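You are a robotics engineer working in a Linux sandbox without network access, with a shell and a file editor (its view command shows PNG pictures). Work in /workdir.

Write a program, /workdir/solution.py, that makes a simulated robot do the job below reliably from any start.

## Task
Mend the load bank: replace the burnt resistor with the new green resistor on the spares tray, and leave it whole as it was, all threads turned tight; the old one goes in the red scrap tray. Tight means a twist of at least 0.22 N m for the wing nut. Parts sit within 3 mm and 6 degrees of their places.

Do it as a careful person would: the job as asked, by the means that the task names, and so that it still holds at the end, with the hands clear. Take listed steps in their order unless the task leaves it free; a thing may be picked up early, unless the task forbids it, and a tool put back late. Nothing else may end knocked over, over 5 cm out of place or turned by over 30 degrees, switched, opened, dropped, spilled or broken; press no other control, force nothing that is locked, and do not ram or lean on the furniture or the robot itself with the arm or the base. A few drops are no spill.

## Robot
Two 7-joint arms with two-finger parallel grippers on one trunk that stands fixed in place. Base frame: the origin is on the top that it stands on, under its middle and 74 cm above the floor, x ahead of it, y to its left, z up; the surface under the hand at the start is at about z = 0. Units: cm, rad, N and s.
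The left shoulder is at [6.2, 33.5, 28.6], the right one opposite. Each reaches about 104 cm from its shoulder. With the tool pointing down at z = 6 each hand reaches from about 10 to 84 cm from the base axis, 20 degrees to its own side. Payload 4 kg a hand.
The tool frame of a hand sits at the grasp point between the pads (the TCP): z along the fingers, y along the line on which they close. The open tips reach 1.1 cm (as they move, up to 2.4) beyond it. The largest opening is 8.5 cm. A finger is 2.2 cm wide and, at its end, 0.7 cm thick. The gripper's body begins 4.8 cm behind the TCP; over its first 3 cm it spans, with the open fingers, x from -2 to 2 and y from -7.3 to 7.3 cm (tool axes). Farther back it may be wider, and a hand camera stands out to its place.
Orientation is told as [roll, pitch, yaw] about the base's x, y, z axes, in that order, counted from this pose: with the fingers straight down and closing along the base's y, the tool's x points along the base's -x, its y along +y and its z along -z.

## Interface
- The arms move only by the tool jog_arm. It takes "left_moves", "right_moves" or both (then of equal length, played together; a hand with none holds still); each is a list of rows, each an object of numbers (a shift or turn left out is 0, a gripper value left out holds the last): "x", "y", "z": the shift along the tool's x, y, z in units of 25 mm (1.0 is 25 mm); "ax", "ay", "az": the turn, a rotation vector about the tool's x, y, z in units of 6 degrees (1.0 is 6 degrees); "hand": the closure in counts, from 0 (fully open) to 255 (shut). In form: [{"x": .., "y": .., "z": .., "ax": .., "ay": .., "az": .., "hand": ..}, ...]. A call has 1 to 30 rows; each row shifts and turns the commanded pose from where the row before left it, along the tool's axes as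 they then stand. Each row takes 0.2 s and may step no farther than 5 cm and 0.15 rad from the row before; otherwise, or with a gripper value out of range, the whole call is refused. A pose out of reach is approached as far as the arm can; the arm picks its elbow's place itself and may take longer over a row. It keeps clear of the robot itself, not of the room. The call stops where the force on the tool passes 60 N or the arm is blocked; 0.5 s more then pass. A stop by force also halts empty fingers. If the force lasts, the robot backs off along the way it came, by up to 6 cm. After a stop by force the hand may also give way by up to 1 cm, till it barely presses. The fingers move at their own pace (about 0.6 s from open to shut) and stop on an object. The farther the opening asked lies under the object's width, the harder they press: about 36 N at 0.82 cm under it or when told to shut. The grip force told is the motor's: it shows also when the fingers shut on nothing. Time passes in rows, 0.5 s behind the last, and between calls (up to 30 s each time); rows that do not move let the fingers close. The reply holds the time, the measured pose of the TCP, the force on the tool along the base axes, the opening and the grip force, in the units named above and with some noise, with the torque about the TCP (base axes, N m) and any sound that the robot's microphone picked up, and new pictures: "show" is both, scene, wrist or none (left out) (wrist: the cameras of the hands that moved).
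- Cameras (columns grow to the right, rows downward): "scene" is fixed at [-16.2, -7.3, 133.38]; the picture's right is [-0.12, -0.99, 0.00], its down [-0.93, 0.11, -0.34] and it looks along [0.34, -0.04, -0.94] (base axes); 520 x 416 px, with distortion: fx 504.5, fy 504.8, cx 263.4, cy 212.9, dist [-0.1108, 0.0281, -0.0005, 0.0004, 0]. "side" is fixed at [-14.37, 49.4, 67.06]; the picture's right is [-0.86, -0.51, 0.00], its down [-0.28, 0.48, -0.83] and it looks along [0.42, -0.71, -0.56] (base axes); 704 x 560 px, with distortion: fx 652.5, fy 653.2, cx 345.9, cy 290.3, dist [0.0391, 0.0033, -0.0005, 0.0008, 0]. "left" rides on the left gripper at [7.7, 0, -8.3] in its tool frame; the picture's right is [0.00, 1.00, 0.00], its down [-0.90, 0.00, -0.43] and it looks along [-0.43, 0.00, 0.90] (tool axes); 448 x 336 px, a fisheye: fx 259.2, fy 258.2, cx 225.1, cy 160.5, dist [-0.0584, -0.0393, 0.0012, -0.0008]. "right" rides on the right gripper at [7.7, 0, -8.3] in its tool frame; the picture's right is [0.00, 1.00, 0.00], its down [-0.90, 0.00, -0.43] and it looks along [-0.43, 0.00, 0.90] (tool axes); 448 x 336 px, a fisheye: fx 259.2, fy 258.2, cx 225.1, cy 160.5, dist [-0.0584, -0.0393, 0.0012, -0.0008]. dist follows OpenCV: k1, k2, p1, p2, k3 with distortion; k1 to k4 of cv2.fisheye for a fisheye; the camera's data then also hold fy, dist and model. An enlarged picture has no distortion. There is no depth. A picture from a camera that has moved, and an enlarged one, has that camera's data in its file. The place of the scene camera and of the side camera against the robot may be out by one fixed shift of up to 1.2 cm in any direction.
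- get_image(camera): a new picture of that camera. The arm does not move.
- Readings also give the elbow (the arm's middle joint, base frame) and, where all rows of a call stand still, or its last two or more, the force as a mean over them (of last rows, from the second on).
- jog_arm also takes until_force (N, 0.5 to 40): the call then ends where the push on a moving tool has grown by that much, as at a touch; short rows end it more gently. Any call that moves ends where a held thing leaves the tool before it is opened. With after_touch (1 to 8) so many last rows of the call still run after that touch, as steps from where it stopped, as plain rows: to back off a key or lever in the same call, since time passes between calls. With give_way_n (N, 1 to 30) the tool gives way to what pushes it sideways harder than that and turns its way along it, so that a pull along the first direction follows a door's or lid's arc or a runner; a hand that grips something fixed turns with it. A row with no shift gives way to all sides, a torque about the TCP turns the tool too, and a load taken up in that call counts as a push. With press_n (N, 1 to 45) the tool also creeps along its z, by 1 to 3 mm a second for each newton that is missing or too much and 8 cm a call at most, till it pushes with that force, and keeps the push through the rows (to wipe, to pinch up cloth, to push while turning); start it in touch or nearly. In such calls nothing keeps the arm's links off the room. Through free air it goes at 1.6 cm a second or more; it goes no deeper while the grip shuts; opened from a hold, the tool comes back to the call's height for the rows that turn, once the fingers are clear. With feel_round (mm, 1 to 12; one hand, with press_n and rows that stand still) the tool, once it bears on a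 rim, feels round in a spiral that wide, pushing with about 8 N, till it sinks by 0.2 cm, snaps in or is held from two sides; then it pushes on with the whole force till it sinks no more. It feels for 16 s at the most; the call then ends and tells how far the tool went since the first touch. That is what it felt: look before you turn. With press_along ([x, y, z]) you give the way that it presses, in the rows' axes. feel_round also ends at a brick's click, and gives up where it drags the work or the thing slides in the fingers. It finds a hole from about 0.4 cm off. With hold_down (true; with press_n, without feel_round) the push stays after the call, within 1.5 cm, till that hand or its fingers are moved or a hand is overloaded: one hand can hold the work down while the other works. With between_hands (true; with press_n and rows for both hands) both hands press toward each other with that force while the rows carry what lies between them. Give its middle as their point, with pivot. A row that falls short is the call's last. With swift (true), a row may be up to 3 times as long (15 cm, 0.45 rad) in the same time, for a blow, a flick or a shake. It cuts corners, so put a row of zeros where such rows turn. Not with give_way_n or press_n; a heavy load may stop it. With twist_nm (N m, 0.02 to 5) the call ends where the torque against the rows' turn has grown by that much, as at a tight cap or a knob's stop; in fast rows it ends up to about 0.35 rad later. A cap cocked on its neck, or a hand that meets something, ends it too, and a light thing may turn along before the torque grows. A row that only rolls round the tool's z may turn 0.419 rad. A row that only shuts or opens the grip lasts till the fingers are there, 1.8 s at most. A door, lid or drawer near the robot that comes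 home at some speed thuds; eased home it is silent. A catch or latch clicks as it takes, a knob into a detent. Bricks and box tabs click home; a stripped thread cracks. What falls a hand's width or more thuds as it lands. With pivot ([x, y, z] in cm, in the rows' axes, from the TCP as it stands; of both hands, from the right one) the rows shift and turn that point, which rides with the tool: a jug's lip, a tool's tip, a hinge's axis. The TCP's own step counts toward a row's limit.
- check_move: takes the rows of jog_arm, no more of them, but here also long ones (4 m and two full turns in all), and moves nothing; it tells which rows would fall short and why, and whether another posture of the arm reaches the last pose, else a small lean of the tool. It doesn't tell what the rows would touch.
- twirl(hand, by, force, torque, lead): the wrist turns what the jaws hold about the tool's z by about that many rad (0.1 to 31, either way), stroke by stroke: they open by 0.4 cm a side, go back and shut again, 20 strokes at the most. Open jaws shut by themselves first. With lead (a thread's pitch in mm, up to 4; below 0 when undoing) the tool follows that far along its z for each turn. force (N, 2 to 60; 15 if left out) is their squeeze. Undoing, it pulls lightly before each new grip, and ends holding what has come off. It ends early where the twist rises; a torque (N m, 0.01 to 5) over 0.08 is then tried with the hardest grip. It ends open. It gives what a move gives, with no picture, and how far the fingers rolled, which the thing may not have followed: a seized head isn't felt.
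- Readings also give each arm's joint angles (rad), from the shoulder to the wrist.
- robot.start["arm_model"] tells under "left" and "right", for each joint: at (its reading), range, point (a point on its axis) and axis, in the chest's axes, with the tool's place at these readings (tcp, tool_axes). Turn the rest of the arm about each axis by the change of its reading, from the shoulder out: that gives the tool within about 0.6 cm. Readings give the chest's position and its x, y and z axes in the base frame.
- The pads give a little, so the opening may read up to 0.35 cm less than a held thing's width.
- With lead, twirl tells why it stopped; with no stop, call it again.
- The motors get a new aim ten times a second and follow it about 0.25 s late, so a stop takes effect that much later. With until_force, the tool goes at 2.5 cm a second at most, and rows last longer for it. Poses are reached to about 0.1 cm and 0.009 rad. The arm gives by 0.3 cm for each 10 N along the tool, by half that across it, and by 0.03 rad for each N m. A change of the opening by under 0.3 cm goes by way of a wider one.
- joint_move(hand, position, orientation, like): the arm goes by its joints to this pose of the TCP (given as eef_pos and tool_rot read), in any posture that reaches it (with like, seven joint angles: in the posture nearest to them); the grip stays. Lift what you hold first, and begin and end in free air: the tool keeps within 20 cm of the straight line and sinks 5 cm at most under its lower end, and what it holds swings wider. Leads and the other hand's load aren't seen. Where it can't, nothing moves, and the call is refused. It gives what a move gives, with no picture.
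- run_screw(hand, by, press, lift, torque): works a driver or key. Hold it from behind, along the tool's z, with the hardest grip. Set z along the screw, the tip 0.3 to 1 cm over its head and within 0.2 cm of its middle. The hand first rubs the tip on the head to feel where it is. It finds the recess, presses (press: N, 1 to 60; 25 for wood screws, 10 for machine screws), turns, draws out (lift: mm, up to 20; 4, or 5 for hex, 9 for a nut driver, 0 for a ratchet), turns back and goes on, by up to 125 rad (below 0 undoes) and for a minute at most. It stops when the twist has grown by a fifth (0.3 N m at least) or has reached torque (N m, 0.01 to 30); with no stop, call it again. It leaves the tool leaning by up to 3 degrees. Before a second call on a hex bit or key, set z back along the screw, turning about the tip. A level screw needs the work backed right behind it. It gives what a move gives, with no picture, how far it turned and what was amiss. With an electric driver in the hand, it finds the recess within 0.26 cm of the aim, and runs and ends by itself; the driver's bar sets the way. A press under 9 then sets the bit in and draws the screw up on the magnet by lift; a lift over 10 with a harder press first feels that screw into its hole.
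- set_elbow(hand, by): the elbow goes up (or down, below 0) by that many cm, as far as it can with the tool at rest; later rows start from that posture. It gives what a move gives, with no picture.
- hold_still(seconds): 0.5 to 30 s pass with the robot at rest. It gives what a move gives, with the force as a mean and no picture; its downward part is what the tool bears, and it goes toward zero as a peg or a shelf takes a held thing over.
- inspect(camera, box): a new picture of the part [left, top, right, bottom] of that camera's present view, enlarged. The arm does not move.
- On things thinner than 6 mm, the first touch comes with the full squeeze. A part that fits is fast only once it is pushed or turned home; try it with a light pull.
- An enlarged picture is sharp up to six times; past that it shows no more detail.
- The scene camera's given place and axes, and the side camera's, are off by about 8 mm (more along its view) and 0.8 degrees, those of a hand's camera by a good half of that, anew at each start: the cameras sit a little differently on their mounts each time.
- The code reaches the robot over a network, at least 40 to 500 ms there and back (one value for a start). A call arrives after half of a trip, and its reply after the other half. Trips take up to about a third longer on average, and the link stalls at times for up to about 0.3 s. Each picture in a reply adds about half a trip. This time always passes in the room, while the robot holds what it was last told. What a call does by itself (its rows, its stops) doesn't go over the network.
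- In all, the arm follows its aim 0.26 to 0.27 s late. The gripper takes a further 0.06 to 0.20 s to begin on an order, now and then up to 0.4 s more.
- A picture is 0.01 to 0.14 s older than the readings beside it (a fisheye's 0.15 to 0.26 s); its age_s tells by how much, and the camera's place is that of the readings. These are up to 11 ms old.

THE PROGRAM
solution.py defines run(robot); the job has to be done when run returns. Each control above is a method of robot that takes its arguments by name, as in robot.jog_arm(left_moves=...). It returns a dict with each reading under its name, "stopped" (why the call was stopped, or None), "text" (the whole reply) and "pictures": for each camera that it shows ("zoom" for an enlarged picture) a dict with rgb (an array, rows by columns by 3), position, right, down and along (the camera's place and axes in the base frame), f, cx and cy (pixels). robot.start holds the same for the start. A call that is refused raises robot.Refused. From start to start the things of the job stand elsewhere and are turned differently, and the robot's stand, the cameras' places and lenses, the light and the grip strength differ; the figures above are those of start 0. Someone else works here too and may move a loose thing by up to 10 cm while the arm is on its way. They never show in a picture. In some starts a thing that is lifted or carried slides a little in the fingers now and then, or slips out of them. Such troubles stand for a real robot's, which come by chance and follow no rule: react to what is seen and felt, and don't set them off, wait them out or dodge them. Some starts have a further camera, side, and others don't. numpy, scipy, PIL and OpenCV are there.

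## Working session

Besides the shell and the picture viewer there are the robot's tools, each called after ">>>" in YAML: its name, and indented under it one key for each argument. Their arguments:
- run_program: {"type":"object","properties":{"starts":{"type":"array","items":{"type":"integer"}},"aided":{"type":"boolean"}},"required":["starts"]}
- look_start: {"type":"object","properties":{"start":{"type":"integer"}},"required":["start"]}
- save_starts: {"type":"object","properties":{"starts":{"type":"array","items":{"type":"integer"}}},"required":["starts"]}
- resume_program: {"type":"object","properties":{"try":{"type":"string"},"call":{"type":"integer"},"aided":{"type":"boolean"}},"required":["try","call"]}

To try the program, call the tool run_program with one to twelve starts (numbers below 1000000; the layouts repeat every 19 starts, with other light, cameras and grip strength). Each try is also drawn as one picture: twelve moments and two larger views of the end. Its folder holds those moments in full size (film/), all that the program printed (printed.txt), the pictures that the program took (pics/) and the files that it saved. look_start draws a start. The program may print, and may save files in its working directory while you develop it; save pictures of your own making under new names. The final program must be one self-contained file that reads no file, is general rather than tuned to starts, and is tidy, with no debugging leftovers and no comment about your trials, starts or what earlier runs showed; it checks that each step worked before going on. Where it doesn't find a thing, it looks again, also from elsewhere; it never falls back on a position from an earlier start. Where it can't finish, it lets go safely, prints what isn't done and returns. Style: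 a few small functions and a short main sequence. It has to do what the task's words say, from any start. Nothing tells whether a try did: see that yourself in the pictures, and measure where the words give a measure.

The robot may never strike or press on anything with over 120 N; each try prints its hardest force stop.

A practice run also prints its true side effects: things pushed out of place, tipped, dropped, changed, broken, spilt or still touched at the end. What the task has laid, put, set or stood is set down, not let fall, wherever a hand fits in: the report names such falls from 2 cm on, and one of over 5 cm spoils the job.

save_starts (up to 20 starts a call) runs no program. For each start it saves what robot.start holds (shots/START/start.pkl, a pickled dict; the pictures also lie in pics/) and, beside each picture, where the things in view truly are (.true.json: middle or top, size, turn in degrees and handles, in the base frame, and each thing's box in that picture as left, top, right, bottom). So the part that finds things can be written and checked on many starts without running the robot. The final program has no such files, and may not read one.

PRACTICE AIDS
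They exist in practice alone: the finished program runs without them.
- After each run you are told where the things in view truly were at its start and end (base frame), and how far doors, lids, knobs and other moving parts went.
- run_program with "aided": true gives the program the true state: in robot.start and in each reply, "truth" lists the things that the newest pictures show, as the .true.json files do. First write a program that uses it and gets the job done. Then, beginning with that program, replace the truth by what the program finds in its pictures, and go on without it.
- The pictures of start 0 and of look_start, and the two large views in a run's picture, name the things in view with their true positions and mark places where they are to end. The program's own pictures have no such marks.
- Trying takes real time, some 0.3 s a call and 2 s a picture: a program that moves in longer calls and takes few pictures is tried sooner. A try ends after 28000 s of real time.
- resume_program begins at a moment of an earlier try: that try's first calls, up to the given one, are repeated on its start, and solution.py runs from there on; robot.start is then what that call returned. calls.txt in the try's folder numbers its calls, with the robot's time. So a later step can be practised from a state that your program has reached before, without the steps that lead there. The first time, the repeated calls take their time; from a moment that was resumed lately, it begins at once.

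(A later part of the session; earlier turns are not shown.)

```bash
cd /workdir && cat src/c_arm.py src/d_bench.py
```

```text
# ---------------------------------------------------------------- the arm

CEILING = 33    # the height at which the hand passes over all on the table and the arm stays under any shelf


class Stuck(Exception):
    """A step did not work."""


class Arm:
    """One arm. Its poses are those of the TCP with z up the hand and x toward the hand camera."""

    def __init__(self, robot, side):
        self.robot, self.side, self.reply = robot, side, robot.start
        self.lens, self.mount, self.hold = robot.start["pictures"][side], np.eye(4), 0
        joints = robot.start["arm_model"][side]["point"]
        self.shoulder = np.add(robot.start["chest position"], [*joints[0][:2], joints[1][2]])
        self.camera = inv(self.pose) @ View(self.lens).told

    def read(self, name):
        return np.array(self.reply[f"{self.side}_{name}"])

    @property
    def pose(self):
        turn = Rotation.from_euler("xyz", self.read("tool_rot")).as_rotvec()
        return nudge([*self.read("eef_pos"), *turn]) @ pose(yaw=pi)

    def bearing(self, T):
        """The heading at which the wrist is in the middle of its range: camera away from the shoulder."""
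        x, y, _ = T[:3, 3] - self.shoulder
        return np.arctan2(y, x)

    def wound(self, T):
        """How far the wrist is turned from the middle of its range at this pose."""
        return wrap(heading(T) - self.bearing(T))

    def jog(self, rows, **options):
        """Play rows; returns why they were stopped, if they were."""
        if "hand" in rows[0]:
            self.hold = 0
        for i in range(0, len(rows), 30):
            self.reply = self.robot.jog_arm(**{f"{self.side}_moves": rows[i:i + 30]}, **options)
            if self.reply["stopped"]:
                break
        if self.read("grip_width") < self.hold - 0.5:
            self.hold = 0
            raise Stuck("the part slipped out of the fingers")
        return self.reply["stopped"]

    def rows(self, goal, step=4.0):
        """Rows along the straight line to a pose; the wrist turns the way it has room for."""
        start, wrist = self.pose, self.read("joint angles")[6]
        turn = self.wound(goal) - wrist - wrap(self.wound(start) - wrist) + self.bearing(goal) - self.bearing(start)
        leans = [Rotation.from_matrix((pose(yaw=-heading(T)) @ T)[:3, :3]).as_rotvec() for T in (start, goal)]
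        shift, lean = goal[:3, 3] - start[:3, 3], leans[1] - leans[0]
        count = int(max(norm(shift) / step, (abs(turn) + norm(lean)) / 0.14)) + 1
        path = [pose(*start[:3, 3] + s * shift, heading(start) + s * turn) @ nudge([0, 0, 0, *leans[0] + s * lean])
                for s in np.linspace(0, 1, count + 1)]
        return [row(inv(a) @ b) for a, b in zip(path, path[1:])]

    def reaches(self, goal):
        """Go straight to a pose; tells whether the arm got there."""
        stopped = self.jog(self.rows(goal) + [{}])
        if stopped:
            raise Stuck(f"the arm was held up: {stopped}")
        return norm(self.pose[:3, 3] - goal[:3, 3]) < 1 and abs(wrap(heading(self.pose) - heading(goal))) < 0.1

    def go(self, goal):
        if not self.reaches(goal):
            raise Stuck(f"the arm does not reach {goal[:3, 3].round()}")

    def unwind(self):
        """Draw the hand in, high over the table, and take the posture in which the joints have most room."""
        bearing = np.clip(self.bearing(self.pose), -0.6, 1.0)
        home = pose(*self.shoulder[:2], CEILING, bearing) @ pose(30)
        self.reaches(raised(self.pose, CEILING))
        self.reaches(pose(*home[:3, 3], bearing + self.wound(self.pose)))
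        try:
            self.reply = self.robot.set_elbow(hand=self.side, by=30)
            self.reply = self.robot.joint_move(hand=self.side, position=home[:3, 3].tolist(),
                                               orientation=[0, 0, float(wrap(bearing + pi))],
                                               like=[float(bearing), 0, 0, 1.8, 0, 1.3, 0])
        except self.robot.Refused as reason:
            print(f"the arm keeps its posture: {reason}")

    def crosses(self, goal):
        """Rise to the goal's height and cross over to it, well clear of the shoulder; tells whether it got there."""
        stops = [raised(self.pose, goal[2, 3])] if self.pose[2, 3] < goal[2, 3] - 1.5 else []
        swing = self.bearing(goal) - self.bearing(self.pose)
        if abs(swing) > 1:
            x, y, _ = apply(pose(*self.shoulder, self.bearing(goal) - swing / 2), [30, 0, 0])
            stops.append(pose(x, y, max(self.pose[2, 3], goal[2, 3]), heading(self.pose) + swing / 2))
        for stop in stops:
            self.reaches(stop)
        return self.reaches(goal)

    def travel(self, goal):
        """Cross over to a pose, if need be from a fresh posture."""
        if not self.crosses(goal) or abs(self.read("joint angles")[0]) > 2.1:
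            self.unwind()
            if not self.crosses(goal):
                raise Stuck(f"the arm does not reach {goal[:3, 3].round()}")

    def feel(self, goal, step=0.5, force=4.0):
        """Move gently to a pose unless something is met on the way; tells whether it was."""
        met = self.jog(self.rows(goal, step), until_force=force)
        if not met and norm(self.pose[:3, 3] - goal[:3, 3]) > 1:
            raise Stuck(f"the arm does not reach {goal[:3, 3].round()}")
        return bool(met)

    def feel_round(self):
        """Press lightly downward and feel round for the opening."""
        self.jog([{}] * 2, press_n=8, feel_round=3, press_along=(self.pose[2, :3] * [-1, 1, 1]).tolist())

    def settle(self, goal, point=(0, 0, 0)):
        """Work off the last of the miss at a pose, judged sideways at a point that rides with the hand."""
        for _ in range(4):
            miss = inv(self.pose) @ goal
            if norm((apply(goal, point) - apply(self.pose, point))[:2]) < 0.06 and abs(miss[2, 3]) < 0.15:
                break
            self.jog([row(miss, 0.7), {}])

    def open(self, width):
        self.jog([grip_row(width)])

    def roll(self, angle, width=None, lead=0.0, **options):
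        """Set the opening and turn the hand about its own axis; returns why it was stopped, if it was."""
        count = int(abs(angle) / 0.41) + 1
        rows = [row(pose(z=lead * angle / count / (2 * pi), yaw=angle / count))] * count
        return self.jog(rows if width is None else [grip_row(width)] + rows, **options)

    def twist(self):
        """The torque on the hand about the upright, as the mean of a few readings."""
        moments = [self.robot.hold_still(seconds=0.5)[f"{self.side}_moment"] for _ in range(4)]
        return np.mean(moments, 0)[2]

    def view(self, picture):
        return View(picture, self.pose, placed(gripper(self.read("grip_width")), self.pose), self.mount)

    def glance(self):
        """The hand camera's whole picture."""
        return self.view(self.robot.get_image(camera=self.side)["pictures"][self.side])

    def look(self, points):
        """An enlarged picture of these points."""
        told = self.pose @ self.camera
        lens = dict(self.lens, **dict(zip(("right", "down", "along", "position"), told[:3].T)))
        uv, size = self.view(lens).project(points), np.array(lens["rgb"].shape[1::-1])
        half = np.clip(np.ptp(uv, axis=0).max() / 2 + 8, 38, 150)
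        middle = np.clip((uv.min(0) + uv.max(0)) / 2, half, size - half)
        frame = [int(edge) for edge in (*middle - half, *middle + half)]
        return self.view(self.robot.inspect(camera=self.side, box=frame)["pictures"]["zoom"])


def row(move, part=1.0):
    """A jog row for a move given in the hand's frame, or for a part of it."""
    turn = Rotation.from_matrix(move[:3, :3]).as_rotvec(degrees=True)
    values = part * np.r_[move[:3, 3] / 2.5, turn / 6] * [1, -1, -1, 1, -1, -1]
    return dict(zip(("x", "y", "z", "ax", "ay", "az"), values.tolist()))


def grip_row(width):
    return {"hand": float(np.clip(255 * (1 - width / 8.5), 0, 255))}


def gripper(width):
    """The shapes of the fingers and the body at this opening, in the hand's frame."""
    tip, half = 2.3 - 1.3 * (width / 8.5) ** 2.5, width / 2
    shapes = [box((7.5, 7.5, 6), z=10)]
    for side in (-1, 1):
        shapes += [box((2.4, 0.75, 3.8), 0, side * (half + 0.375), 1.9 - tip),
                   box((2.0, 1.0, 3.6), 0, side * (half + 1.0), 2.2 - tip),
                   box((3.6, 4.4, 6.0), 0, side * (half + 2.2), 6.3 - tip)]
    return shapes


PALM_AND_CAMERA = [box((4, 8, 2), z=5.8), box((7, 8, 2), 7, 0, 6.5)]


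# ---------------------------------------------------------------- the parts and the bench

OVER_BANK = ROD_TOP + 5.2       # the TCP's height at which the fingers and a flat part pass over the bank
OVER_BANK_TALL = OVER_BANK + 8  # the same with a resistor
NUT_GRIP = 2.6                  # the TCP's height above a nut's foot
ROUND_ABOUT = np.arange(8) * pi / 8


@dataclasses.dataclass(eq=False)
class Form:
    """How a thing looks and is gripped, as it stands or as it lies after a fall."""
    shapes: list
    cues: list                  # sets of colours, each with the points that show it
    period: float               # the turn after which its body looks the same; 0 if it is round
    grips: list = ()            # the hand's poses on it
    width: float = 0.0          # between the pads
    opening: float = 0.0
    carry: float = OVER_BANK
    tip: float = 0.0            # if it has fallen over: the angle by which the hand tips it back
    lugs: tuple = ()
    makeshift: list = ()        # grips that only serve to move it to a handier place

    @property
    def body(self):
        return self.shapes + list(self.lugs)

    def size(self):
        """Half its length, half its width, and its height."""
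        return np.abs(outline(self.body, [0, 0, 100], 0.5)[0]).max(0)

    @property
    def bounds(self):
        return [box(self.size * [2, 2, 1], z=self.size[2] / 2)]


class Part:
    """A thing of the job and where it is. It has the properties of its present form; the first is upright."""

    def __init__(self, name, *forms):
        self.name, self.forms, self.form = name, forms, forms[0]
        self.seat = None        # its pose in the whole bank
        self.holder = None      # the bank or the arm, if it rides with one
        self.local = None       # its pose on the holder; None while it is not found
        self.missed = []        # the grips that have failed where it is now

    def __getattr__(self, name):
        return getattr(self.form, name)

    @property
    def pose(self):
        return self.holder.pose @ self.local if self.holder else self.local

    @property
    def found(self):
        return self.local is not None and getattr(self.holder, "found", True)

    def put(self, T, holder=None):
        self.holder, self.local = holder, inv(holder.pose) @ T if holder else T


def grips(height, angles=(0,), leans=(0, 8, -8, 16, -16, 24, -24, 31), back=0.0, along=(0,)):
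    """The hand's poses at these headings (each also half a turn on) and leans, this far back from a height."""
    return [pose(x, 0, height, angle + half, np.radians(lean)) @ pose(z=back)
            for x in along for lean in leans for angle in angles for half in (0, pi)]


def tumbled(shapes, middle, tilt, roll=0.0):
    """The shapes as they lie with their top tipped toward x, and this height of their axis over the origin."""
    shapes = placed(shapes, pose(pitch=tilt) @ pose(z=-middle, yaw=pi / 2 + roll))
    return placed(shapes, pose(z=-lowest(shapes)))


def new_nut():
    cues = [("busy", circle(0.6, 1)), ("thing", circle(0.5, 1)), ("bare", circle(3.2, 0))]
    anyhow = grips(1.2, ROUND_ABOUT, back=1.7)
    fallen = [Form(tumbled(NUT, 1.4, *rest), [], 2 * pi, [pose(z=2.25)], 3.5, 5.4, OVER_BANK_TALL, tip=1.05, makeshift=anyhow)
              for rest in ((pi / 2, 0.3), (pi / 2, -0.3), (2.13, 0), (pi, 0))]
    return Part("wing nut", Form(NUT, [cues], pi, grips(NUT_GRIP, leans=[0]), 1.35, 4.6, makeshift=anyhow), *fallen)


def new_bar():
    cues = [("grey", lattice(6, 0, 1, 1)), ("bare", border(8.5, 3))]
    return Part("clamp bar", Form(BAR, [cues], pi, grips(2.55), 2.2, 4.2, makeshift=grips(2.55, along=(-4, 4))),
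                Form(placed(BAR, nudge([0, 0.5, 1.1, pi / 2, 0, 0])), [], pi, grips(3.55, leans=[0]), 1.0, 2.4,
                     OVER_BANK_TALL, tip=0.6, makeshift=grips(3.2, along=(-4, 0, 4))))


def new_bush():
    flat = [("pale", circle(1.6, 1.8)), ("bare", circle(4.2, 0))]
    on_rim = [("pale", lattice(0, 1.6, 0.8, 2.2)), flat[1]]
    by_the_corner = [G @ pose(1.1, 0, 2.05) for G in grips(0.12, ROUND_ABOUT, [-50])]
    return Part("ceramic bush", Form(BUSH, [flat], 0, grips(2.8, ROUND_ABOUT), 4.4, 6.2),
                Form(tumbled(BUSH, 1.25, pi / 2), [on_rim], 2 * pi, grips(2.2, leans=(35, -50), back=1.7)[::3],
                     4.4, 6.2, OVER_BANK_TALL, tip=pi / 2, makeshift=grips(3.4, leans=[0])),
                Form(tumbled(BUSH, 0, pi), [], 0, by_the_corner, 4.4, 6.2, OVER_BANK_TALL, tip=pi / 2,
                     makeshift=grips(2.3, ROUND_ABOUT, [0])))


def new_resistor(name):
    rim = "pale", circle(1.65, 11)
    from_aside = [("green", np.outer((2, 3.5, 5, 6.5), (0, 0, 1))), rim, ("bare", circle(6, 0))]
    from_above = [rim, ("not_pale", circle(0.6, 11)), ("not_pale", circle(2.8, 11)), ("bare", circle(6, 0))]
    ends = np.vstack([circle(0.7, 2, x) for x in (-3.3, 3.3)])
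    lying = [("thing", border(5, 1.4, 2)), ("green", ends), ("bare", border(7.5, 4))]
    return Part(name, Form(TUBE, [from_aside, from_above], 0, grips(10.8, np.linspace(-0.8, 0.8, 7)),
                           3.95, 5.8, OVER_BANK_TALL, lugs=LUGS),
                Form(tumbled(TUBE + BANDS, 5.5, pi / 2), [lying], pi, grips(2, leans=(35, -50), back=1.1),
                     3.95, 5.8, OVER_BANK_TALL, tip=pi / 2, makeshift=grips(2, back=1.1, along=(0, -2.5, 2.5))))


BANK_CUES = [("dark", border(8, 4, 1.3)), ("mat", border(10.5, 6.5)), ("mat", border(12, 8)),
             ("grey", np.vstack([circle(1.2, 14.5, x) for x in RODS]))]
TRAY_CUES = [("red", np.vstack([border(7, 4.5, 3.5), border(8, 5.5, 3.5)])),
             ("not_red", np.vstack([border(9.5, 7, 3), border(10.5, 8, 3)]))]


class Bench:
    """The robot and all that is known of the things before it."""

    def __init__(self, robot):
        self.robot, self.arm, self.idle = robot, Arm(robot, "right"), Arm(robot, "left")
        self.bank = Part("load bank", Form(BASE, [BANK_CUES], pi))
        self.tray = Part("scrap tray", Form(TRAY, [TRAY_CUES], pi))
        self.nuts, self.bar, self.bush, self.other_bush = [new_nut(), new_nut()], new_bar(), new_bush(), new_bush()
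        self.burnt, self.sound, self.spare = (new_resistor(f"{kind} resistor") for kind in ("burnt", "sound", "new"))
        self.parts = [self.bank, self.tray, self.bar, *self.nuts, self.bush, self.other_bush,
                      self.burnt, self.sound, self.spare]
        self.views, self.clutter, self.mat = [], np.zeros((0, 3)), np.zeros((0, 3))
        x, y, _ = self.arm.shoulder
        self.trunk = [drum(7.3, 0, 14), drum(2.5, 14, 24, -1)]
        self.trunk += placed([drum(5.5, 0, 35)], pose(x, y)) + placed([drum(5.5, 0, 35)], pose(x, -y))
        self.assemble(RODS[0])

    def assemble(self, rod):
        """Note the bank as whole, with the burnt resistor on this rod."""
        seats = {self.nuts[0]: pose(rod, 0, BAR_TOP), self.nuts[1]: pose(-rod, 0, BAR_TOP), self.bar: pose(z=14.5),
                 self.bush: pose(rod, 0, 12.7), self.other_bush: pose(-rod, 0, 12.7),
                 self.burnt: pose(rod, 0, 2.4, -pi / 2), self.sound: pose(-rod, 0, 2.4, -pi / 2)}
        for part, seat in seats.items():
            part.holder, part.local, part.seat = self.bank, seat, seat
        self.spare.seat = self.burnt.seat

    def whole(self, part):
        """A part's shapes with those of the parts on it, in its own frame."""
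        return part.shapes + [s for other in self.parts if other.holder is part for s in placed(other.body, other.local)]

    def around(self, *parts):
        """The shapes of all things that have been found, but for these parts and what they hold."""
        others = [p for p in self.parts if p not in parts and (p.holder or p) not in parts and p.found]
        return [shape for other in others for shape in placed(other.body, other.pose)]

    def room(self, places, *but):
        """Each place's distance from the nearest thing that has been found standing on the table."""
        standing = [p for p in self.parts if p.found and not p.holder and p not in but]
        return gaps(places + [0, 0, 50], [shape for p in standing for shape in placed(p.bounds, p.pose)])

    def cramped(self, T):
        """How much (from 0) a place lacks of open mat round it, and of distance from the trunk and the shoulder."""
        lacks = 22 - T[0, 3], 36 - apart(T, pose(*self.arm.shoulder))
        return 1 - (norm(self.mat - T[:3, 3], axis=1) < 11).sum() / 170 + np.maximum(lacks, 0).sum() / 40

    def held(self):
        return next((part for part in self.parts if part.holder is self.arm), None)

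    def glance(self):
        """The hand camera's whole picture, less what the held part hides."""
        view, part = self.arm.glance(), self.held()
        return view.without(placed(part.bounds, part.pose)) if part else view

    def chart(self):
        """Note how high unknown things may stand: all is taken as filled that was never seen against the mat."""
        cells, levels = lattice(50, 90, 1.5) + [40, 0, 0], np.array([0, 3, 6, 10, 15, 22, 27])
        points = cells[:, None] + np.outer(levels, (0, 0, 1))
        free = sum(view.shows("mat", view.project(points)) > 0.9 for view in self.views) > 0
        cells[:, 2] = np.where(free.any(1), levels[free.argmax(1)], 36)
        self.mat, tops = cells[cells[:, 2] == 0], cells[self.room(cells) > 2.5]
        self.clutter = np.vstack([tops[tops[:, 2] > depth] - [0, 0, depth] for depth in (0, 9, 18)])

    def rating(self, part=None, load=()):
        """A function that tells how ill a hand's pose suits the arm and its surroundings; inf if it cannot be."""
        arm, (opening, carry) = self.arm, (part.opening, part.carry) if part else (8.5, OVER_BANK)
        solid = outline(self.around(part, arm) + self.trunk, [0, 0, 1000], 1.0)[0]
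        if self.burnt.holder is self.bank and self.tray.found:
            solid = np.vstack([solid, apply(self.tray.pose, circle(3.5, 12))])
        hand = gripper(opening) + PALM_AND_CAMERA + list(load)

        def rate(G):
            low, high = (norm(apply(T, [0, 0, 31]) - arm.shoulder) for T in (G, raised(G, max(G[2, 3], carry))))
            behind = max(abs(arm.bearing(T)) for T in (G, hover(G) @ pose(z=31))) > 1.7
            if abs(arm.wound(G)) > 2.2 or behind or low < 25.3 or high > 71:
                return np.inf
            middle = apply(G, [0, 0, 15])[:2]
            near = [gaps(p[norm(p[:, :2] - middle, axis=1) < 22], placed(hand, G)) for p in (solid, self.clutter)]
            if (near[0] < 0.3).any():
                return np.inf
            crowding = sum((np.maximum(3 - gap, 0) ** 2).sum() for gap in near)
            return 0.03 * crowding + 0.3 * arm.wound(G) ** 2 + 6 * norm(G[:2, 2]) + 0.5 * max(27 - low, high - 69, 0)

        return rate


def hover(G):
    """The pose clear of the bank from which the hand comes down to this one."""
    height = max(OVER_BANK + 1, G[2, 3])
    return raised(G @ pose(z=min((height - G[2, 3]) / G[2, 2], 13 / (norm(G[:2, 2]) + 1e-9))), height)


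def headings(arm, places):
    """Upright poses at these places, at several headings within the wrist's range."""
    return [pose(*place, arm.bearing(pose(*place)) + turn) for place in places for turn in np.linspace(-1.6, 1.6, 5)]


def cheapest(options, cost):
    """The option that costs least, or None if none can be."""
    costs = [cost(option) for option in options]
    return options[np.argmin(costs)] if costs and min(costs) < np.inf else None
```

```bash
cd /workdir && cat src/e_find.py
```

```text
# ---------------------------------------------------------------- finding the parts

SEEN = 0.45     # the share of its outline by which a part counts as seen


def turns_within(form, span=np.inf):
    """The turns to try for a thing whose rim may be out by span."""
    step = 0.4 / form.size[0]
    count = int(min(span / 0.4, form.period / 2 / step))
    return np.arange(-count, count + 1) * step


def frame(form, margin):
    """Points round a thing, for a picture to take in."""
    x, y, z = form.size + [margin, margin, 0]
    return np.vstack([border(x, y), border(x, y, z)])


def recognise(bench, part, views, span, turns):
    """The pose within span of a part's at which it best fits the pictures, and the share of it that is seen there."""
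    shapes, screens, play = bench.whole(part), bench.around(part), min(span, 1)
    slack = [play, play, 0.1 * (part.holder is bench.bank), 0, 0, 0.2 * bool(part.period)]
    guesses = search(shapes, part.pose, views, span, turns, screens, count=2)
    T, seen = best_fit(shapes, guesses, views, slack, screens, min(span, 0.3))
    if part.lugs:
        screens = screens + placed(shapes, T)
        guesses = search(part.lugs, T, views, 0, np.arange(0, 2 * pi, 0.02), screens, count=1)
        T = fit(part.lugs, guesses[0], views, [0, 0, 0, 0, 0, 0.2], screens, reach=0.15)[0]
    return T, seen


def examine(bench, part, span, focus=None):
    """Look closely at a part where it should be, and correct its pose; tells whether it is there."""
    if part is bench.tray:
        places = lattice(span + 1, span + 1, 0.5) + part.pose[:3, 3]
        (seen, T), = spot(TRAY_CUES, [bench.glance()], places, turns_within(part)[::2])
        there = seen > 0.75
    else:
        view = bench.arm.look(apply(part.pose, frame(part, span) if focus is None else focus))
        T, seen = recognise(bench, part, [view], span, turns_within(part, span))
        there = seen > SEEN
    if there:
        part.put(T)
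    return there


def overlook(bench, place, views=()):
    """Bring the hand camera high over a place, or as near to it as is safe, and away from where it took these views."""
    arm, rate = bench.arm, bench.rating()

    def cost(G):
        nearness = sum(max(12 - apart(G @ arm.camera, view.told), 0) for view in views)
        return rate(G) + 0.2 * norm(G[:2, 3] - place[:2]) + nearness

    goal = cheapest(headings(arm, lattice(24, 24, 6, CEILING) + [*place[:2], 0]), cost)
    if goal is not None:
        arm.travel(goal)
    return goal is not None


def likeness(bench, part, views):
    """How well the pictures bear a part out in its present form, flat or propped up; whether it is seen; its pose."""
    screens = bench.around(part)
    T, seen = recognise(bench, part, views, 2.5, turns_within(part))
    sight = views[0].camera()[:3, 3] - T[:3, 3]
    starts = [T] + [pose(*1.6 * sight / sight[2]) @ T @ pose(pitch=p) for p in (-0.25, 0, 0.25) if part.size[0] > 4]
    propped, better = best_fit(part.shapes, starts, views, [1, 1, 2, 0.3, 0.3, 0.2], screens, reach=0.8)
    if better - 0.12 > seen and lowest(placed(part.shapes, propped)) > -0.3:
        T, seen = propped, better - 0.12
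    length = sum(len(view.edges(placed(part.shapes, T), screens, 0.2)[0]) for view in views)
    return (seen - 0.35) * length, seen > SEEN + 0.1, T


def identify(bench, part, guess):
    """Look closely at where a part may be, and note it in the form that fits best; tells whether one does."""
    if not overlook(bench, guess[:3, 3]):
        return False
    if part.grips:
        points = apply(guess, np.vstack([frame(form, 2.5) for form in part.forms]))
        views, found = [bench.arm.look(points)], []
        overlook(bench, guess[:3, 3], views)
        views.append(bench.arm.look(points))
        part.put(guess)
        for part.form in part.forms:
            found.append((*likeness(bench, part, views), part.form))
        _, there, part.local, part.form = max(found, key=lambda f: f[0])
    else:
        part.put(guess)
        there = examine(bench, part, span=3)
    if not there or bench.room(part.pose[None, :3, 3], part, bench.tray, bench.bank)[0] == 0:
        part.put(None)
    return part.found


def candidates(bench, part, views, middle):
    """The poses round about the middle at which the pictures show the part's colours, likeliest first."""
    places = lattice(42, 42, 0.6 if part.grips else 1.8) + [*middle[:2], 0]
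    places = places[(bench.room(places, part, bench.tray) > 0.3) & (places[:, 0] > 0)]
    views = [view.without(bench.around(part) + bench.trunk) for view in views]
    signs = [(cues, turns_within(form)[::3]) for form in part.forms for cues in form.cues]
    found = [(0.003 * apart(T, pose(*middle)) + 0.08 * rank - score, T) for rank, (cues, turns) in enumerate(signs)
             for score, T in spot(cues, views, places, turns, count=3) if score > 0.45]
    found = [T for _, T in sorted(found, key=lambda f: f[0])]
    return [T for i, T in enumerate(found) if all(apart(T, other) > 2 for other in found[:i])][:4]


def seek(bench, part, middle, views=()):
    """Find a part anew: in the pictures at hand or right at the middle, else from over it, else from round about."""
    def guesses():
        yield from candidates(bench, part, views, middle) if views else [pose(*middle)]
        for place in [middle, *circle(20, 0) + middle]:
            if overlook(bench, place):
                yield from candidates(bench, part, [bench.glance()], middle)

    last = part.local
    part.put(None)
    try:
        if not any(identify(bench, part, T) for T in guesses()):
            raise Stuck(f"the {part.name} cannot be found")
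    finally:
        if not part.found:
            part.form, part.local = part.forms[0], last


def locate(bench, part, focus=None):
    """Make sure of a part's place; tells whether it was still about where it had been."""
    before = part.pose
    if part.holder is bench.bank:
        stayed = locate(bench, bench.bank, about(part.local))
        if stayed and part in bench.nuts and not sight_seated(bench, part):
            raise Stuck("the wing nut is not seen on its rod")
        return stayed
    if examine(bench, part, 1.5, focus):
        return apart(before, part.pose) < 1.5 and abs(wrap(heading(part.pose) - heading(before), part.period or 2 * pi)) < 0.3
    seek(bench, part, before[:3, 3])
    if part is bench.bank and abs(wrap(heading(part.pose) - heading(before))) > pi / 2:
        part.put(part.pose @ pose(yaw=pi))
    return False


def about(seat):
    """The points to look at, in the bank's frame, for work at a seat."""
    x, _, z = seat[:3, 3]
    return np.vstack([circle(4, z, x), circle(4, ROD_TOP, x)] if x else [border(8, 3, ROD_TOP)])


def sight_seated(bench, part):
    """Correct how a part on the bank is turned; tells whether it is there."""
    view = bench.arm.look(apply(part.pose, frame(part, 0.7)))
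    T, seen = recognise(bench, part, [view], 0.16, turns_within(part, np.inf if part in bench.nuts else 0))
    part.local = part.local @ pose(yaw=heading(inv(part.pose) @ T))
    return seen > SEEN


def sight_held(bench, part):
    """Correct how a part sits in the fingers, also if it has slid or turned there; tells whether it is seen."""
    arm = bench.arm
    view, shapes = arm.look(apply(part.pose, frame(part, 0.3))), placed(part.body, part.local)
    T, seen = fit(shapes, arm.pose, [view], [0.2, 0.2, 0.05, 0.01, 0.02, 0.05])
    slides = [pose(z=-1.5 - drop, pitch=pitch) @ pose(z=1.5) for drop in (0, 0.8, 1.6) for pitch in (0, -0.25, 0.25, -0.5, 0.5)]
    slides += [pose(yaw=turn) for turn in (-0.45, -0.3, -0.15, 0.15, 0.3, 0.45) if part in bench.nuts]
    starts = [arm.pose @ slide for slide in (slides if seen < 0.7 else slides[:1])]
    slid, better = best_fit(shapes, starts, [view], [0.5, 0.2, 0.5, 0.02, 0.15, 0.15], reach=0.7)
    if better > seen + 0.08:
        T, seen = slid, better
    if seen > SEEN:
        part.put(T @ part.local, arm)
    return seen > SEEN


def fixed_views(robot):
    cameras = [name for name in ("scene", "side") if name in robot.start["pictures"]]
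    return [View(robot.get_image(camera=name)["pictures"][name]) for name in cameras]


def guess_bank(bench, view):
    """Where a fixed camera's picture shows the bank best, and the share of it that is seen there."""
    shapes = [shape for shape in bench.whole(bench.bank) if norm(shape[1][:3, 0]) > 1.5]
    found = []
    for _, T in spot(BANK_CUES, [view], lattice(45, 80, 1.5) + [45, 0, 0], np.arange(12) * pi / 12, count=3):
        T = search(shapes, T, [view], 3, np.arange(-3, 4) * 0.07, count=1)[0]
        found.append(fit(shapes, T, [view], [1, 1, 0, 0, 0, 0.1]))
    return max(found, key=lambda found: found[1])


def find_bank(bench):
    """Find the bank roughly, take the idle arm out of the way, and bring the hand camera over the bank."""
    idle, bank = bench.idle, bench.bank
    bench.views = fixed_views(bench.robot)
    bench.chart()
    for view in bench.views:
        T, seen = guess_bank(bench, view)
        if seen > 0.48:
            bank.put(T)
            break
    for goal in (raised(idle.pose, CEILING), pose(30, 50, CEILING, heading(idle.pose))):
        idle.jog([row(inv(idle.pose) @ goal, 1 / 20)] * 20)
    bench.arm.unwind()
    if not bank.found or not overlook(bench, T[:3, 3]) or not examine(bench, bank, span=4):
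        seek(bench, bank, bench.arm.pose[:3, 3] * [1, 1, 0])


def walk_round(bench):
    """Enlarged pictures of the bank from several sides; the whole pictures are kept for the chart."""
    arm, rate, close = bench.arm, bench.rating(), []
    for turn, x, y, z in ((0, 4, 0, CEILING), (-1.6, 0, 7, 27), (-1.6, 0, -7, 27), (0, -4, 0, 24), (1.6, 0, 7, 27), (1.6, 0, -7, 27)):
        goal = pose(*bench.bank.pose[:2, 3], z, arm.bearing(bench.bank.pose) + turn) @ pose(x, y)
        if rate(goal) < np.inf:
            arm.jog(arm.rows(goal) + [{}] * 2)
            close.append(arm.look(apply(bench.bank.pose, np.vstack([border(9, 5), border(7, 2, 17)]))))
            bench.views.append(arm.glance())
    return close


def calibrate(bench, views):
    """Solve for the bank's pose and the hand camera's mount together."""
    shapes, T = bench.whole(bench.bank), bench.bank.pose
    shifts = np.concatenate([(search(shapes, T, [view], 3, count=1)[0] - T)[:2, 3] for view in views])
    causes = np.vstack([np.c_[np.eye(2), -view.tool[:2, :2]] for view in views])
    shift = least_squares(lambda x: np.r_[causes @ x - shifts, x / 10], np.zeros(4), loss="soft_l1", f_scale=0.2).x
    T = pose(*shift[:2]) @ T
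    for view in views:
        view.mount = pose(*shift[2:]) @ view.mount
    for reach in (0.6, 0.2):
        T, seen = fit(shapes, T, views, [1, 1, 0, 0, 0, 0.1], reach=reach, calibrate=True)
    if seen < SEEN or len(views) < 3:
        raise Stuck("the load bank is not seen well enough")
    bench.bank.put(T)
    for seer in (bench.arm, *bench.views):
        seer.mount = views[0].mount


def survey(bench):
    """Learn the hand camera's mount from the bank, tell the resistors apart, and find the tray and the spare."""
    find_bank(bench)
    arm, bank, bench.views = bench.arm, bench.bank, []
    views = walk_round(bench)
    calibrate(bench, views)
    shapes, T = bench.whole(bank), bank.pose
    lugs = placed(LUGS, bench.burnt.seat) + placed(LUGS, bench.sound.seat)
    bodies = [shape for shape in placed(shapes, T) if norm(shape[1][:3, 1]) > 0.1]
    bank.put(max((T, T @ pose(yaw=pi)), key=lambda T: fit(lugs, T, views, [0.05, 0.05, 0, 0, 0, 0], bodies, 0.05)[1]))
    coats = {x: apply(bank.pose, np.vstack([circle(2.05, z, x) for z in np.arange(4.5, 11.6, 0.5)])) for x in RODS}
    bench.assemble(min(RODS, key=lambda x: share(views, "green", coats[x], bodies)))
    for view in fixed_views(bench.robot):
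        seen_at, seen = guess_bank(bench, view)
        if seen > 0.48 and apart(seen_at, bank.pose) < 5:
            view.mount = pose(*(bank.pose - seen_at)[:3, 3])
            bench.views.append(view)
    bench.chart()
    for part in (bench.tray, bench.spare):
        seek(bench, part, bank.pose[:3, 3], bench.views)
        bench.views.append(arm.glance())
    bench.chart()
```

```bash
cd /workdir && cat src/f_work.py; cp -r src src_v6
```

```text
# ---------------------------------------------------------------- handling the parts

def choose_grip(bench, part, goals=()):
    """The hand's best pose on a part, in the part's frame; if it can be, one that also serves at one of the goals."""
    rate, goals = bench.rating(part), () if part.tip else goals

    def cost(grip):
        like_missed = sum(max((grip * other)[:3, :3].sum() - 2, 0) for other in part.missed)
        further = 110 if is_makeshift(part, grip) else min([rate(T @ grip) for T in goals] + [100])
        return rate(part.pose @ grip) + 15 * like_missed + further

    grip = cheapest([*part.grips, *(() if part.holder else part.makeshift)], cost)
    if grip is None:
        raise Stuck(f"the hand cannot get at the {part.name}")
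    return grip


def is_makeshift(part, grip):
    return any(grip is other for other in part.makeshift)


def approach(bench, part, goals=()):
    """Bring the open fingers round a part, where a look from above has just shown it; returns the grip."""
    arm = bench.arm
    for _ in range(5):
        arm.open(part.opening)
        grip, before = choose_grip(bench, part, goals), part.pose
        part.missed.append(grip)
        if apart(arm.pose, before @ grip) > 0.5 or arm.pose[2, 3] > OVER_BANK:
            arm.travel(hover(before @ grip))
        if not locate(bench, part) or abs(wrap(heading(part.pose) - heading(before))) > 0.5:
            part.missed.clear()
        elif arm.feel(part.pose @ grip):
            arm.go(hover(arm.pose))
        else:
            part.missed.clear()
            arm.settle(part.pose @ grip)
            return grip
    raise Stuck(f"the fingers do not get round the {part.name}")


def grasp(bench, part, goals=()):
    """Take hold of a part; tells whether by one of its proper grips."""
    arm = bench.arm
    proper = not is_makeshift(part, approach(bench, part, goals))
    arm.open(part.width - 1 if proper else 0)
    if abs(arm.read("grip_width") - part.width) > 0.4 if proper else arm.read("grip_width") < 0.7:
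        raise Stuck(f"the fingers do not hold the {part.name}")
    arm.hold = arm.read("grip_width")
    part.put(part.pose, arm)
    return proper


def lift(bench, part):
    """Draw the held part straight up until it is clear of the bank; if it holds fast, let go of it."""
    arm, start = bench.arm, bench.arm.pose
    on_bank = bench.room(part.pose[None, :3, 3], bench.tray)[0] == 0 and part.pose[2, 3] > 1.5
    for _ in range(4):
        if start[2, 3] > part.carry - 1 or not arm.feel(raised(start, part.carry if on_bank else start[2, 3] + 2.5), force=7):
            return
    arm.feel(start, step=0.15)
    release(bench, part, bench.bank if on_bank else None)
    if on_bank:
        part.local = raised(part.local, part.seat[2, 3])
    raise Stuck(f"the {part.name} does not come off")


def lower(bench, part, T, entry):
    """Let the held part down to a pose, with care from the entry's height on; tells whether it met anything."""
    arm, above = bench.arm, raised(T, entry + 0.7) @ inv(part.local)
    if arm.pose[2, 3] > above[2, 3] + 0.5 and arm.feel(above):
        return True
    arm.settle(above, part.local[:3, 3])
    return arm.feel(pose(z=-0.8) @ T @ inv(part.local), step=0.15)


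def release(bench, part, holder=None):
    """Let go of the held part where it is, and draw the hand back."""
    arm = bench.arm
    part.put(pose(*part.pose[:3, 3], heading(part.pose)), holder)
    arm.open(part.opening)
    arm.reaches(hover(arm.pose))


def set_down(bench, part, places, is_free, next_grips=()):
    """Stand the held part at the best of the places (a function), once a look from above shows it free."""
    arm = bench.arm
    for _ in range(5):
        rate, grip = bench.rating(part, placed(part.bounds, part.local)), inv(part.local)

        def cost(T):
            later = min([rate(T @ G) for G in next_grips] + [100])
            return rate(T @ grip) + later + 0.08 * apart(T, bench.bank.pose) + 8 * bench.cramped(T)

        T = cheapest([T @ pose(yaw=-heading(grip)) for T in headings(arm, places())], cost)
        if T is None:
            break
        above, bench.mat = raised(T @ grip, part.carry), bench.mat[norm(bench.mat - T[:3, 3], axis=1) > 4]
        arm.travel(above)
        if is_free(T):
            tolerance = 0.45 if sight_held(bench, part) else 1.5
            if lower(bench, part, T, T[2, 3]) and part.pose[2, 3] < T[2, 3] + tolerance:
                release(bench, part)
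                return part.put(raised(part.pose, T[2, 3]))
            arm.go(above)
    raise Stuck(f"there is no place to set the {part.name} down")


def park(bench, part, *next_grips):
    """Stand the held part on a free place of the mat, and see how it stands."""
    def places():
        to_bank, to_shoulder = (norm((bench.mat - p)[:, :2], axis=1) for p in (bench.bank.pose[:3, 3], bench.arm.shoulder))
        return bench.mat[(to_bank < 35) & (to_shoulder > 20)][::4]

    def is_free(T):
        points, views = apply(T, lattice(*part.size[:2] + 2, 0.7)), [bench.glance()]
        return share(views, "any", points) - share(views, "mat", points) < 0.12

    set_down(bench, part, places, is_free, next_grips)
    if part.tip:
        seek(bench, part, part.pose[:3, 3])
    else:
        locate(bench, part)


def tip_back(bench, part):
    """Stand a held part that had fallen over on the mat, tipped back toward upright by the hand."""
    lean = -np.arcsin(bench.arm.pose[2, 0])
    hand = pose(pitch=lean - part.tip if lean > -0.3 else lean + part.tip)
    if part is bench.bar:
        hand = nudge([0, 0, 0, part.tip, 0, 0])
    shapes = placed(part.shapes, hand @ part.local)
    foot = pose(z=lowest(shapes))
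    part.form, part.local = dataclasses.replace(part.form, shapes=placed(shapes, inv(foot))), inv(hand) @ foot
    park(bench, part)


def mount(bench, part, seat):
    """Thread the held part onto its rod and down to this pose in the bank's frame."""
    arm, bank, gripped = bench.arm, bench.bank, part.local
    for _ in range(3):
        above = raised(bank.pose @ seat @ inv(part.local), part.carry)
        arm.travel(pose(yaw=heading(above)) @ pose(-4, 2.5) @ pose(yaw=-heading(above)) @ above)
        if not locate(bench, bank, about(seat)) or not sight_held(bench, part):
            continue
        T, slide = bank.pose @ seat, inv(gripped) @ part.local
        if norm(slide[:3, 3]) > 1 or norm(slide[:2, 2]) > 0.12:
            raise Stuck(f"the {part.name} has slid in the fingers")
        arm.go(raised(T, ROD_TOP + 0.7) @ inv(part.local))
        if lower(bench, part, T, SPIGOT_TOP if part.lugs else ROD_TOP):
            for _ in range(2):
                if part.pose[2, 3] > T[2, 3] + 0.28:
                    arm.feel_round()
            if abs(part.pose[2, 3] - T[2, 3]) < 0.28:
                return
        lift(bench, part)
    raise Stuck(f"the {part.name} does not go into its place")


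# ---------------------------------------------------------------- the wing nuts

LOOSE = 1.9     # the opening at which the fingers drive a nut by its wings and leave its hub free
PLAY = 0.6      # the angle by which the wings then trail the hand
TIGHT = 0.28    # N m


def turn_nut(bench, nut, angle, width=None, **options):
    """Turn the hand at a nut on its rod and note where that takes the nut; tells whether the turn was stopped."""
    arm, before = bench.arm, bench.arm.wound(bench.arm.pose)
    stopped = arm.roll(angle, width, LEAD, **options)
    height = nut.local[2, 3] + LEAD * (arm.wound(arm.pose) - before) / (2 * pi)
    trail = np.sign(angle) * PLAY * (width == LOOSE)
    nut.local = pose(nut.seat[0, 3], 0, height, heading(inv(bench.bank.pose) @ arm.pose) - trail)
    return bool(stopped)


def stroke(bench, nut, way):
    """Run the nut up (way 1) or down (way -1) by about half a turn; tells whether it resisted."""
    arm = bench.arm
    if way * arm.wound(arm.pose) > 0.8:
        arm.roll(-way * pi, nut.opening)
    G = pose(*nut.pose[:2, 3], np.clip(nut.pose[2, 3], BAR_TOP, THREAD_START) + NUT_GRIP, heading(arm.pose))
    if norm((G - arm.pose)[:3, 3]) > 0.25:
        arm.settle(G)
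    return turn_nut(bench, nut, way * pi / 2 - arm.wound(arm.pose), LOOSE, twist_nm=0.18)


def clamp(bench, nut):
    """Grip a seated nut hard and bear down on it, so that the bank stays put while it is turned."""
    approach(bench, nut)
    bench.arm.jog([grip_row(0), row(pose(z=-0.25))])


def unscrew(bench, nut):
    """Run the nut up to the end of its thread, and a little further."""
    approach(bench, nut)
    if stroke(bench, nut, 1) and nut.local[2, 3] < BAR_TOP + 0.1:
        clamp(bench, nut)
        turn_nut(bench, nut, 1.0, twist_nm=1.0)
    while nut.local[2, 3] < THREAD_START + 0.025 and not stroke(bench, nut, 1):
        pass
    nut.local = raised(nut.local, min(nut.local[2, 3], THREAD_START))


def run_down(bench, nut):
    """Start the held nut on its thread and run it down until it meets the bar."""
    nut.holder, nut.local = bench.bank, raised(nut.seat, THREAD_START)
    turn_nut(bench, nut, -2 - bench.arm.wound(bench.arm.pose), twist_nm=0.18)
    approach(bench, nut)
    while not stroke(bench, nut, -1):
        if nut.local[2, 3] < BAR_TOP - 0.25:
            nut.local = raised(nut.local, BAR_TOP)
            raise Stuck("the wing nut does not take the thread")
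    if nut.local[2, 3] > BAR_TOP + 0.15:
        raise Stuck("the wing nut binds above the bar")
    nut.local = raised(nut.local, BAR_TOP)


def tighten(bench, nut):
    """Turn the seated nut on in small steps until the twist that stays on the hand shows it tight."""
    arm = bench.arm
    for _ in range(3):
        clamp(bench, nut)
        while arm.wound(arm.pose) > -2.3:
            turn_nut(bench, nut, -0.1)
            if arm.read("moment")[2] > 1.3 * TIGHT and arm.twist() > TIGHT:
                nut.local = raised(nut.local, BAR_TOP)
                arm.open(nut.opening)
                return arm.go(hover(arm.pose))
    raise Stuck("the wing nut does not get tight")


# ---------------------------------------------------------------- the job

def take(bench, part, goals=()):
    """Pick a part up; one that lies awkwardly is first moved, one that has fallen over is stood up again."""
    if part in bench.nuts and part.holder is bench.bank:
        unscrew(bench, part)
    for _ in range(6):
        proper = grasp(bench, part, goals)
        lift(bench, part)
        if not proper:
            park(bench, part, *part.grips[:2])
        elif part.tip:
            tip_back(bench, part)
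        else:
            return
    raise Stuck(f"the {part.name} does not stand up")


def set_aside(bench, part):
    if part.holder is bench.bank or part.tip or bench.room(part.pose[None, :3, 3], part)[0] < 4:
        take(bench, part)
        park(bench, part)


def in_tray(bench, part):
    corners = apply(inv(bench.tray.pose) @ part.pose, frame(part, -0.5))
    return (np.abs(corners[:, :2]) < [8.3, 5.8]).all() and corners[:, 2].min() < 1


def scrap(bench, part):
    if not in_tray(bench, part):
        take(bench, part)
        set_down(bench, part, lambda: [apply(bench.tray.pose, [0, 0, 0.5])], lambda T: locate(bench, bench.tray))
        locate(bench, part)
    overlook(bench, bench.tray.pose[:3, 3])
    locate(bench, bench.tray)
    if not in_tray(bench, part):
        raise Stuck(f"the {part.name} is not in the tray")


def fit_in(bench, part, seats):
    """Pick a part up and mount it at the handiest of these seats, changing the grip on the way if need be."""
    for _ in range(3):
        goals = [bench.bank.pose @ seat for seat in seats]
        take(bench, part, goals)
        rate = bench.rating(part)
        seat = cheapest(seats, lambda seat: rate(bench.bank.pose @ seat @ inv(part.local)))
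        if seat is not None:
            return mount(bench, part, seat)
        park(bench, part, min(part.grips, key=lambda grip: min(rate(T @ grip) for T in goals)))
    raise Stuck(f"the hand cannot bring the {part.name} to its place")


def install(bench, part):
    turns = [0] if part.lugs else np.arange(0, 2 * pi, part.period or pi / 2)
    fit_in(bench, part, [part.seat @ pose(yaw=turn) for turn in turns])
    release(bench, part, bench.bank)
    part.local = part.seat
    if not sight_seated(bench, part) or abs(heading(inv(part.seat) @ part.local)) > 0.08:
        raise Stuck(f"the {part.name} does not sit right")


def screw_on(bench, nut):
    fit_in(bench, nut, [raised(nut.seat, THREAD_START) @ pose(yaw=turn) for turn in np.arange(8) * pi / 4])
    run_down(bench, nut)


def find_dropped(bench, part):
    """Find a part that has slipped out of the fingers: back on its rod if it fell there, else on the table."""
    below, seat = pose(*part.pose[:2, 3]), raised(part.seat, THREAD_START) if part in bench.nuts else part.seat
    part.form = part.forms[0]
    if apart(below, bench.bank.pose @ seat) < 2:
        part.put(bench.bank.pose @ seat, bench.bank)
        locate(bench, bench.bank, about(seat))
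        if sight_seated(bench, part):
            return
    part.put(raised(below, BASE_TOP * (gaps(below[None, :3, 3], placed(bench.bank.bounds, bench.bank.pose))[0] == 0)))
    seek(bench, part, part.pose[:3, 3])


def recover(bench, *parts):
    """After a step has failed: empty the hand, get it clear, and find what it has lost."""
    arm, held = bench.arm, bench.held()
    if held and arm.hold:
        lift(bench, held)
        return park(bench, held)
    for part in parts:
        arm.open(part.opening)
    arm.feel(hover(arm.pose), force=15)
    if held:
        find_dropped(bench, held)


def persist(bench, step, *parts):
    """Do a step, if need be at a later go; tells whether it worked."""
    for go in range(6):
        try:
            if go:
                recover(bench, *parts)
            step(bench, *parts)
            return True
        except (Stuck, bench.robot.Refused) as trouble:
            print(f"{step.__name__}: {trouble}")
    return False


def withdraw(bench):
    """Set down whatever is still in the hand, at a pinch right where it is, and take the hand up."""
    arm = bench.arm
    if bench.held() and arm.hold and not persist(bench, recover):
        arm.jog(arm.rows(raised(arm.pose, 2), 0.5), until_force=4)
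    arm.open(max(arm.read("grip_width"), 5.8))
    arm.jog(arm.rows(raised(arm.pose, CEILING)), until_force=15)


def run(robot):
    bench = Bench(robot)
    first, second = bench.nuts
    steps = [(survey,),
             (set_aside, first), (set_aside, second), (set_aside, bench.bar), (set_aside, bench.bush),
             (scrap, bench.burnt),
             (install, bench.spare), (install, bench.bush), (install, bench.bar),
             (screw_on, second), (tighten, second), (screw_on, first), (tighten, first), (tighten, second)]
    while steps and persist(bench, *steps[0]):
        steps.pop(0)
    for step, *parts in steps:
        print("not done:", step.__name__, *(part.name for part in parts))
    persist(bench, withdraw)
```

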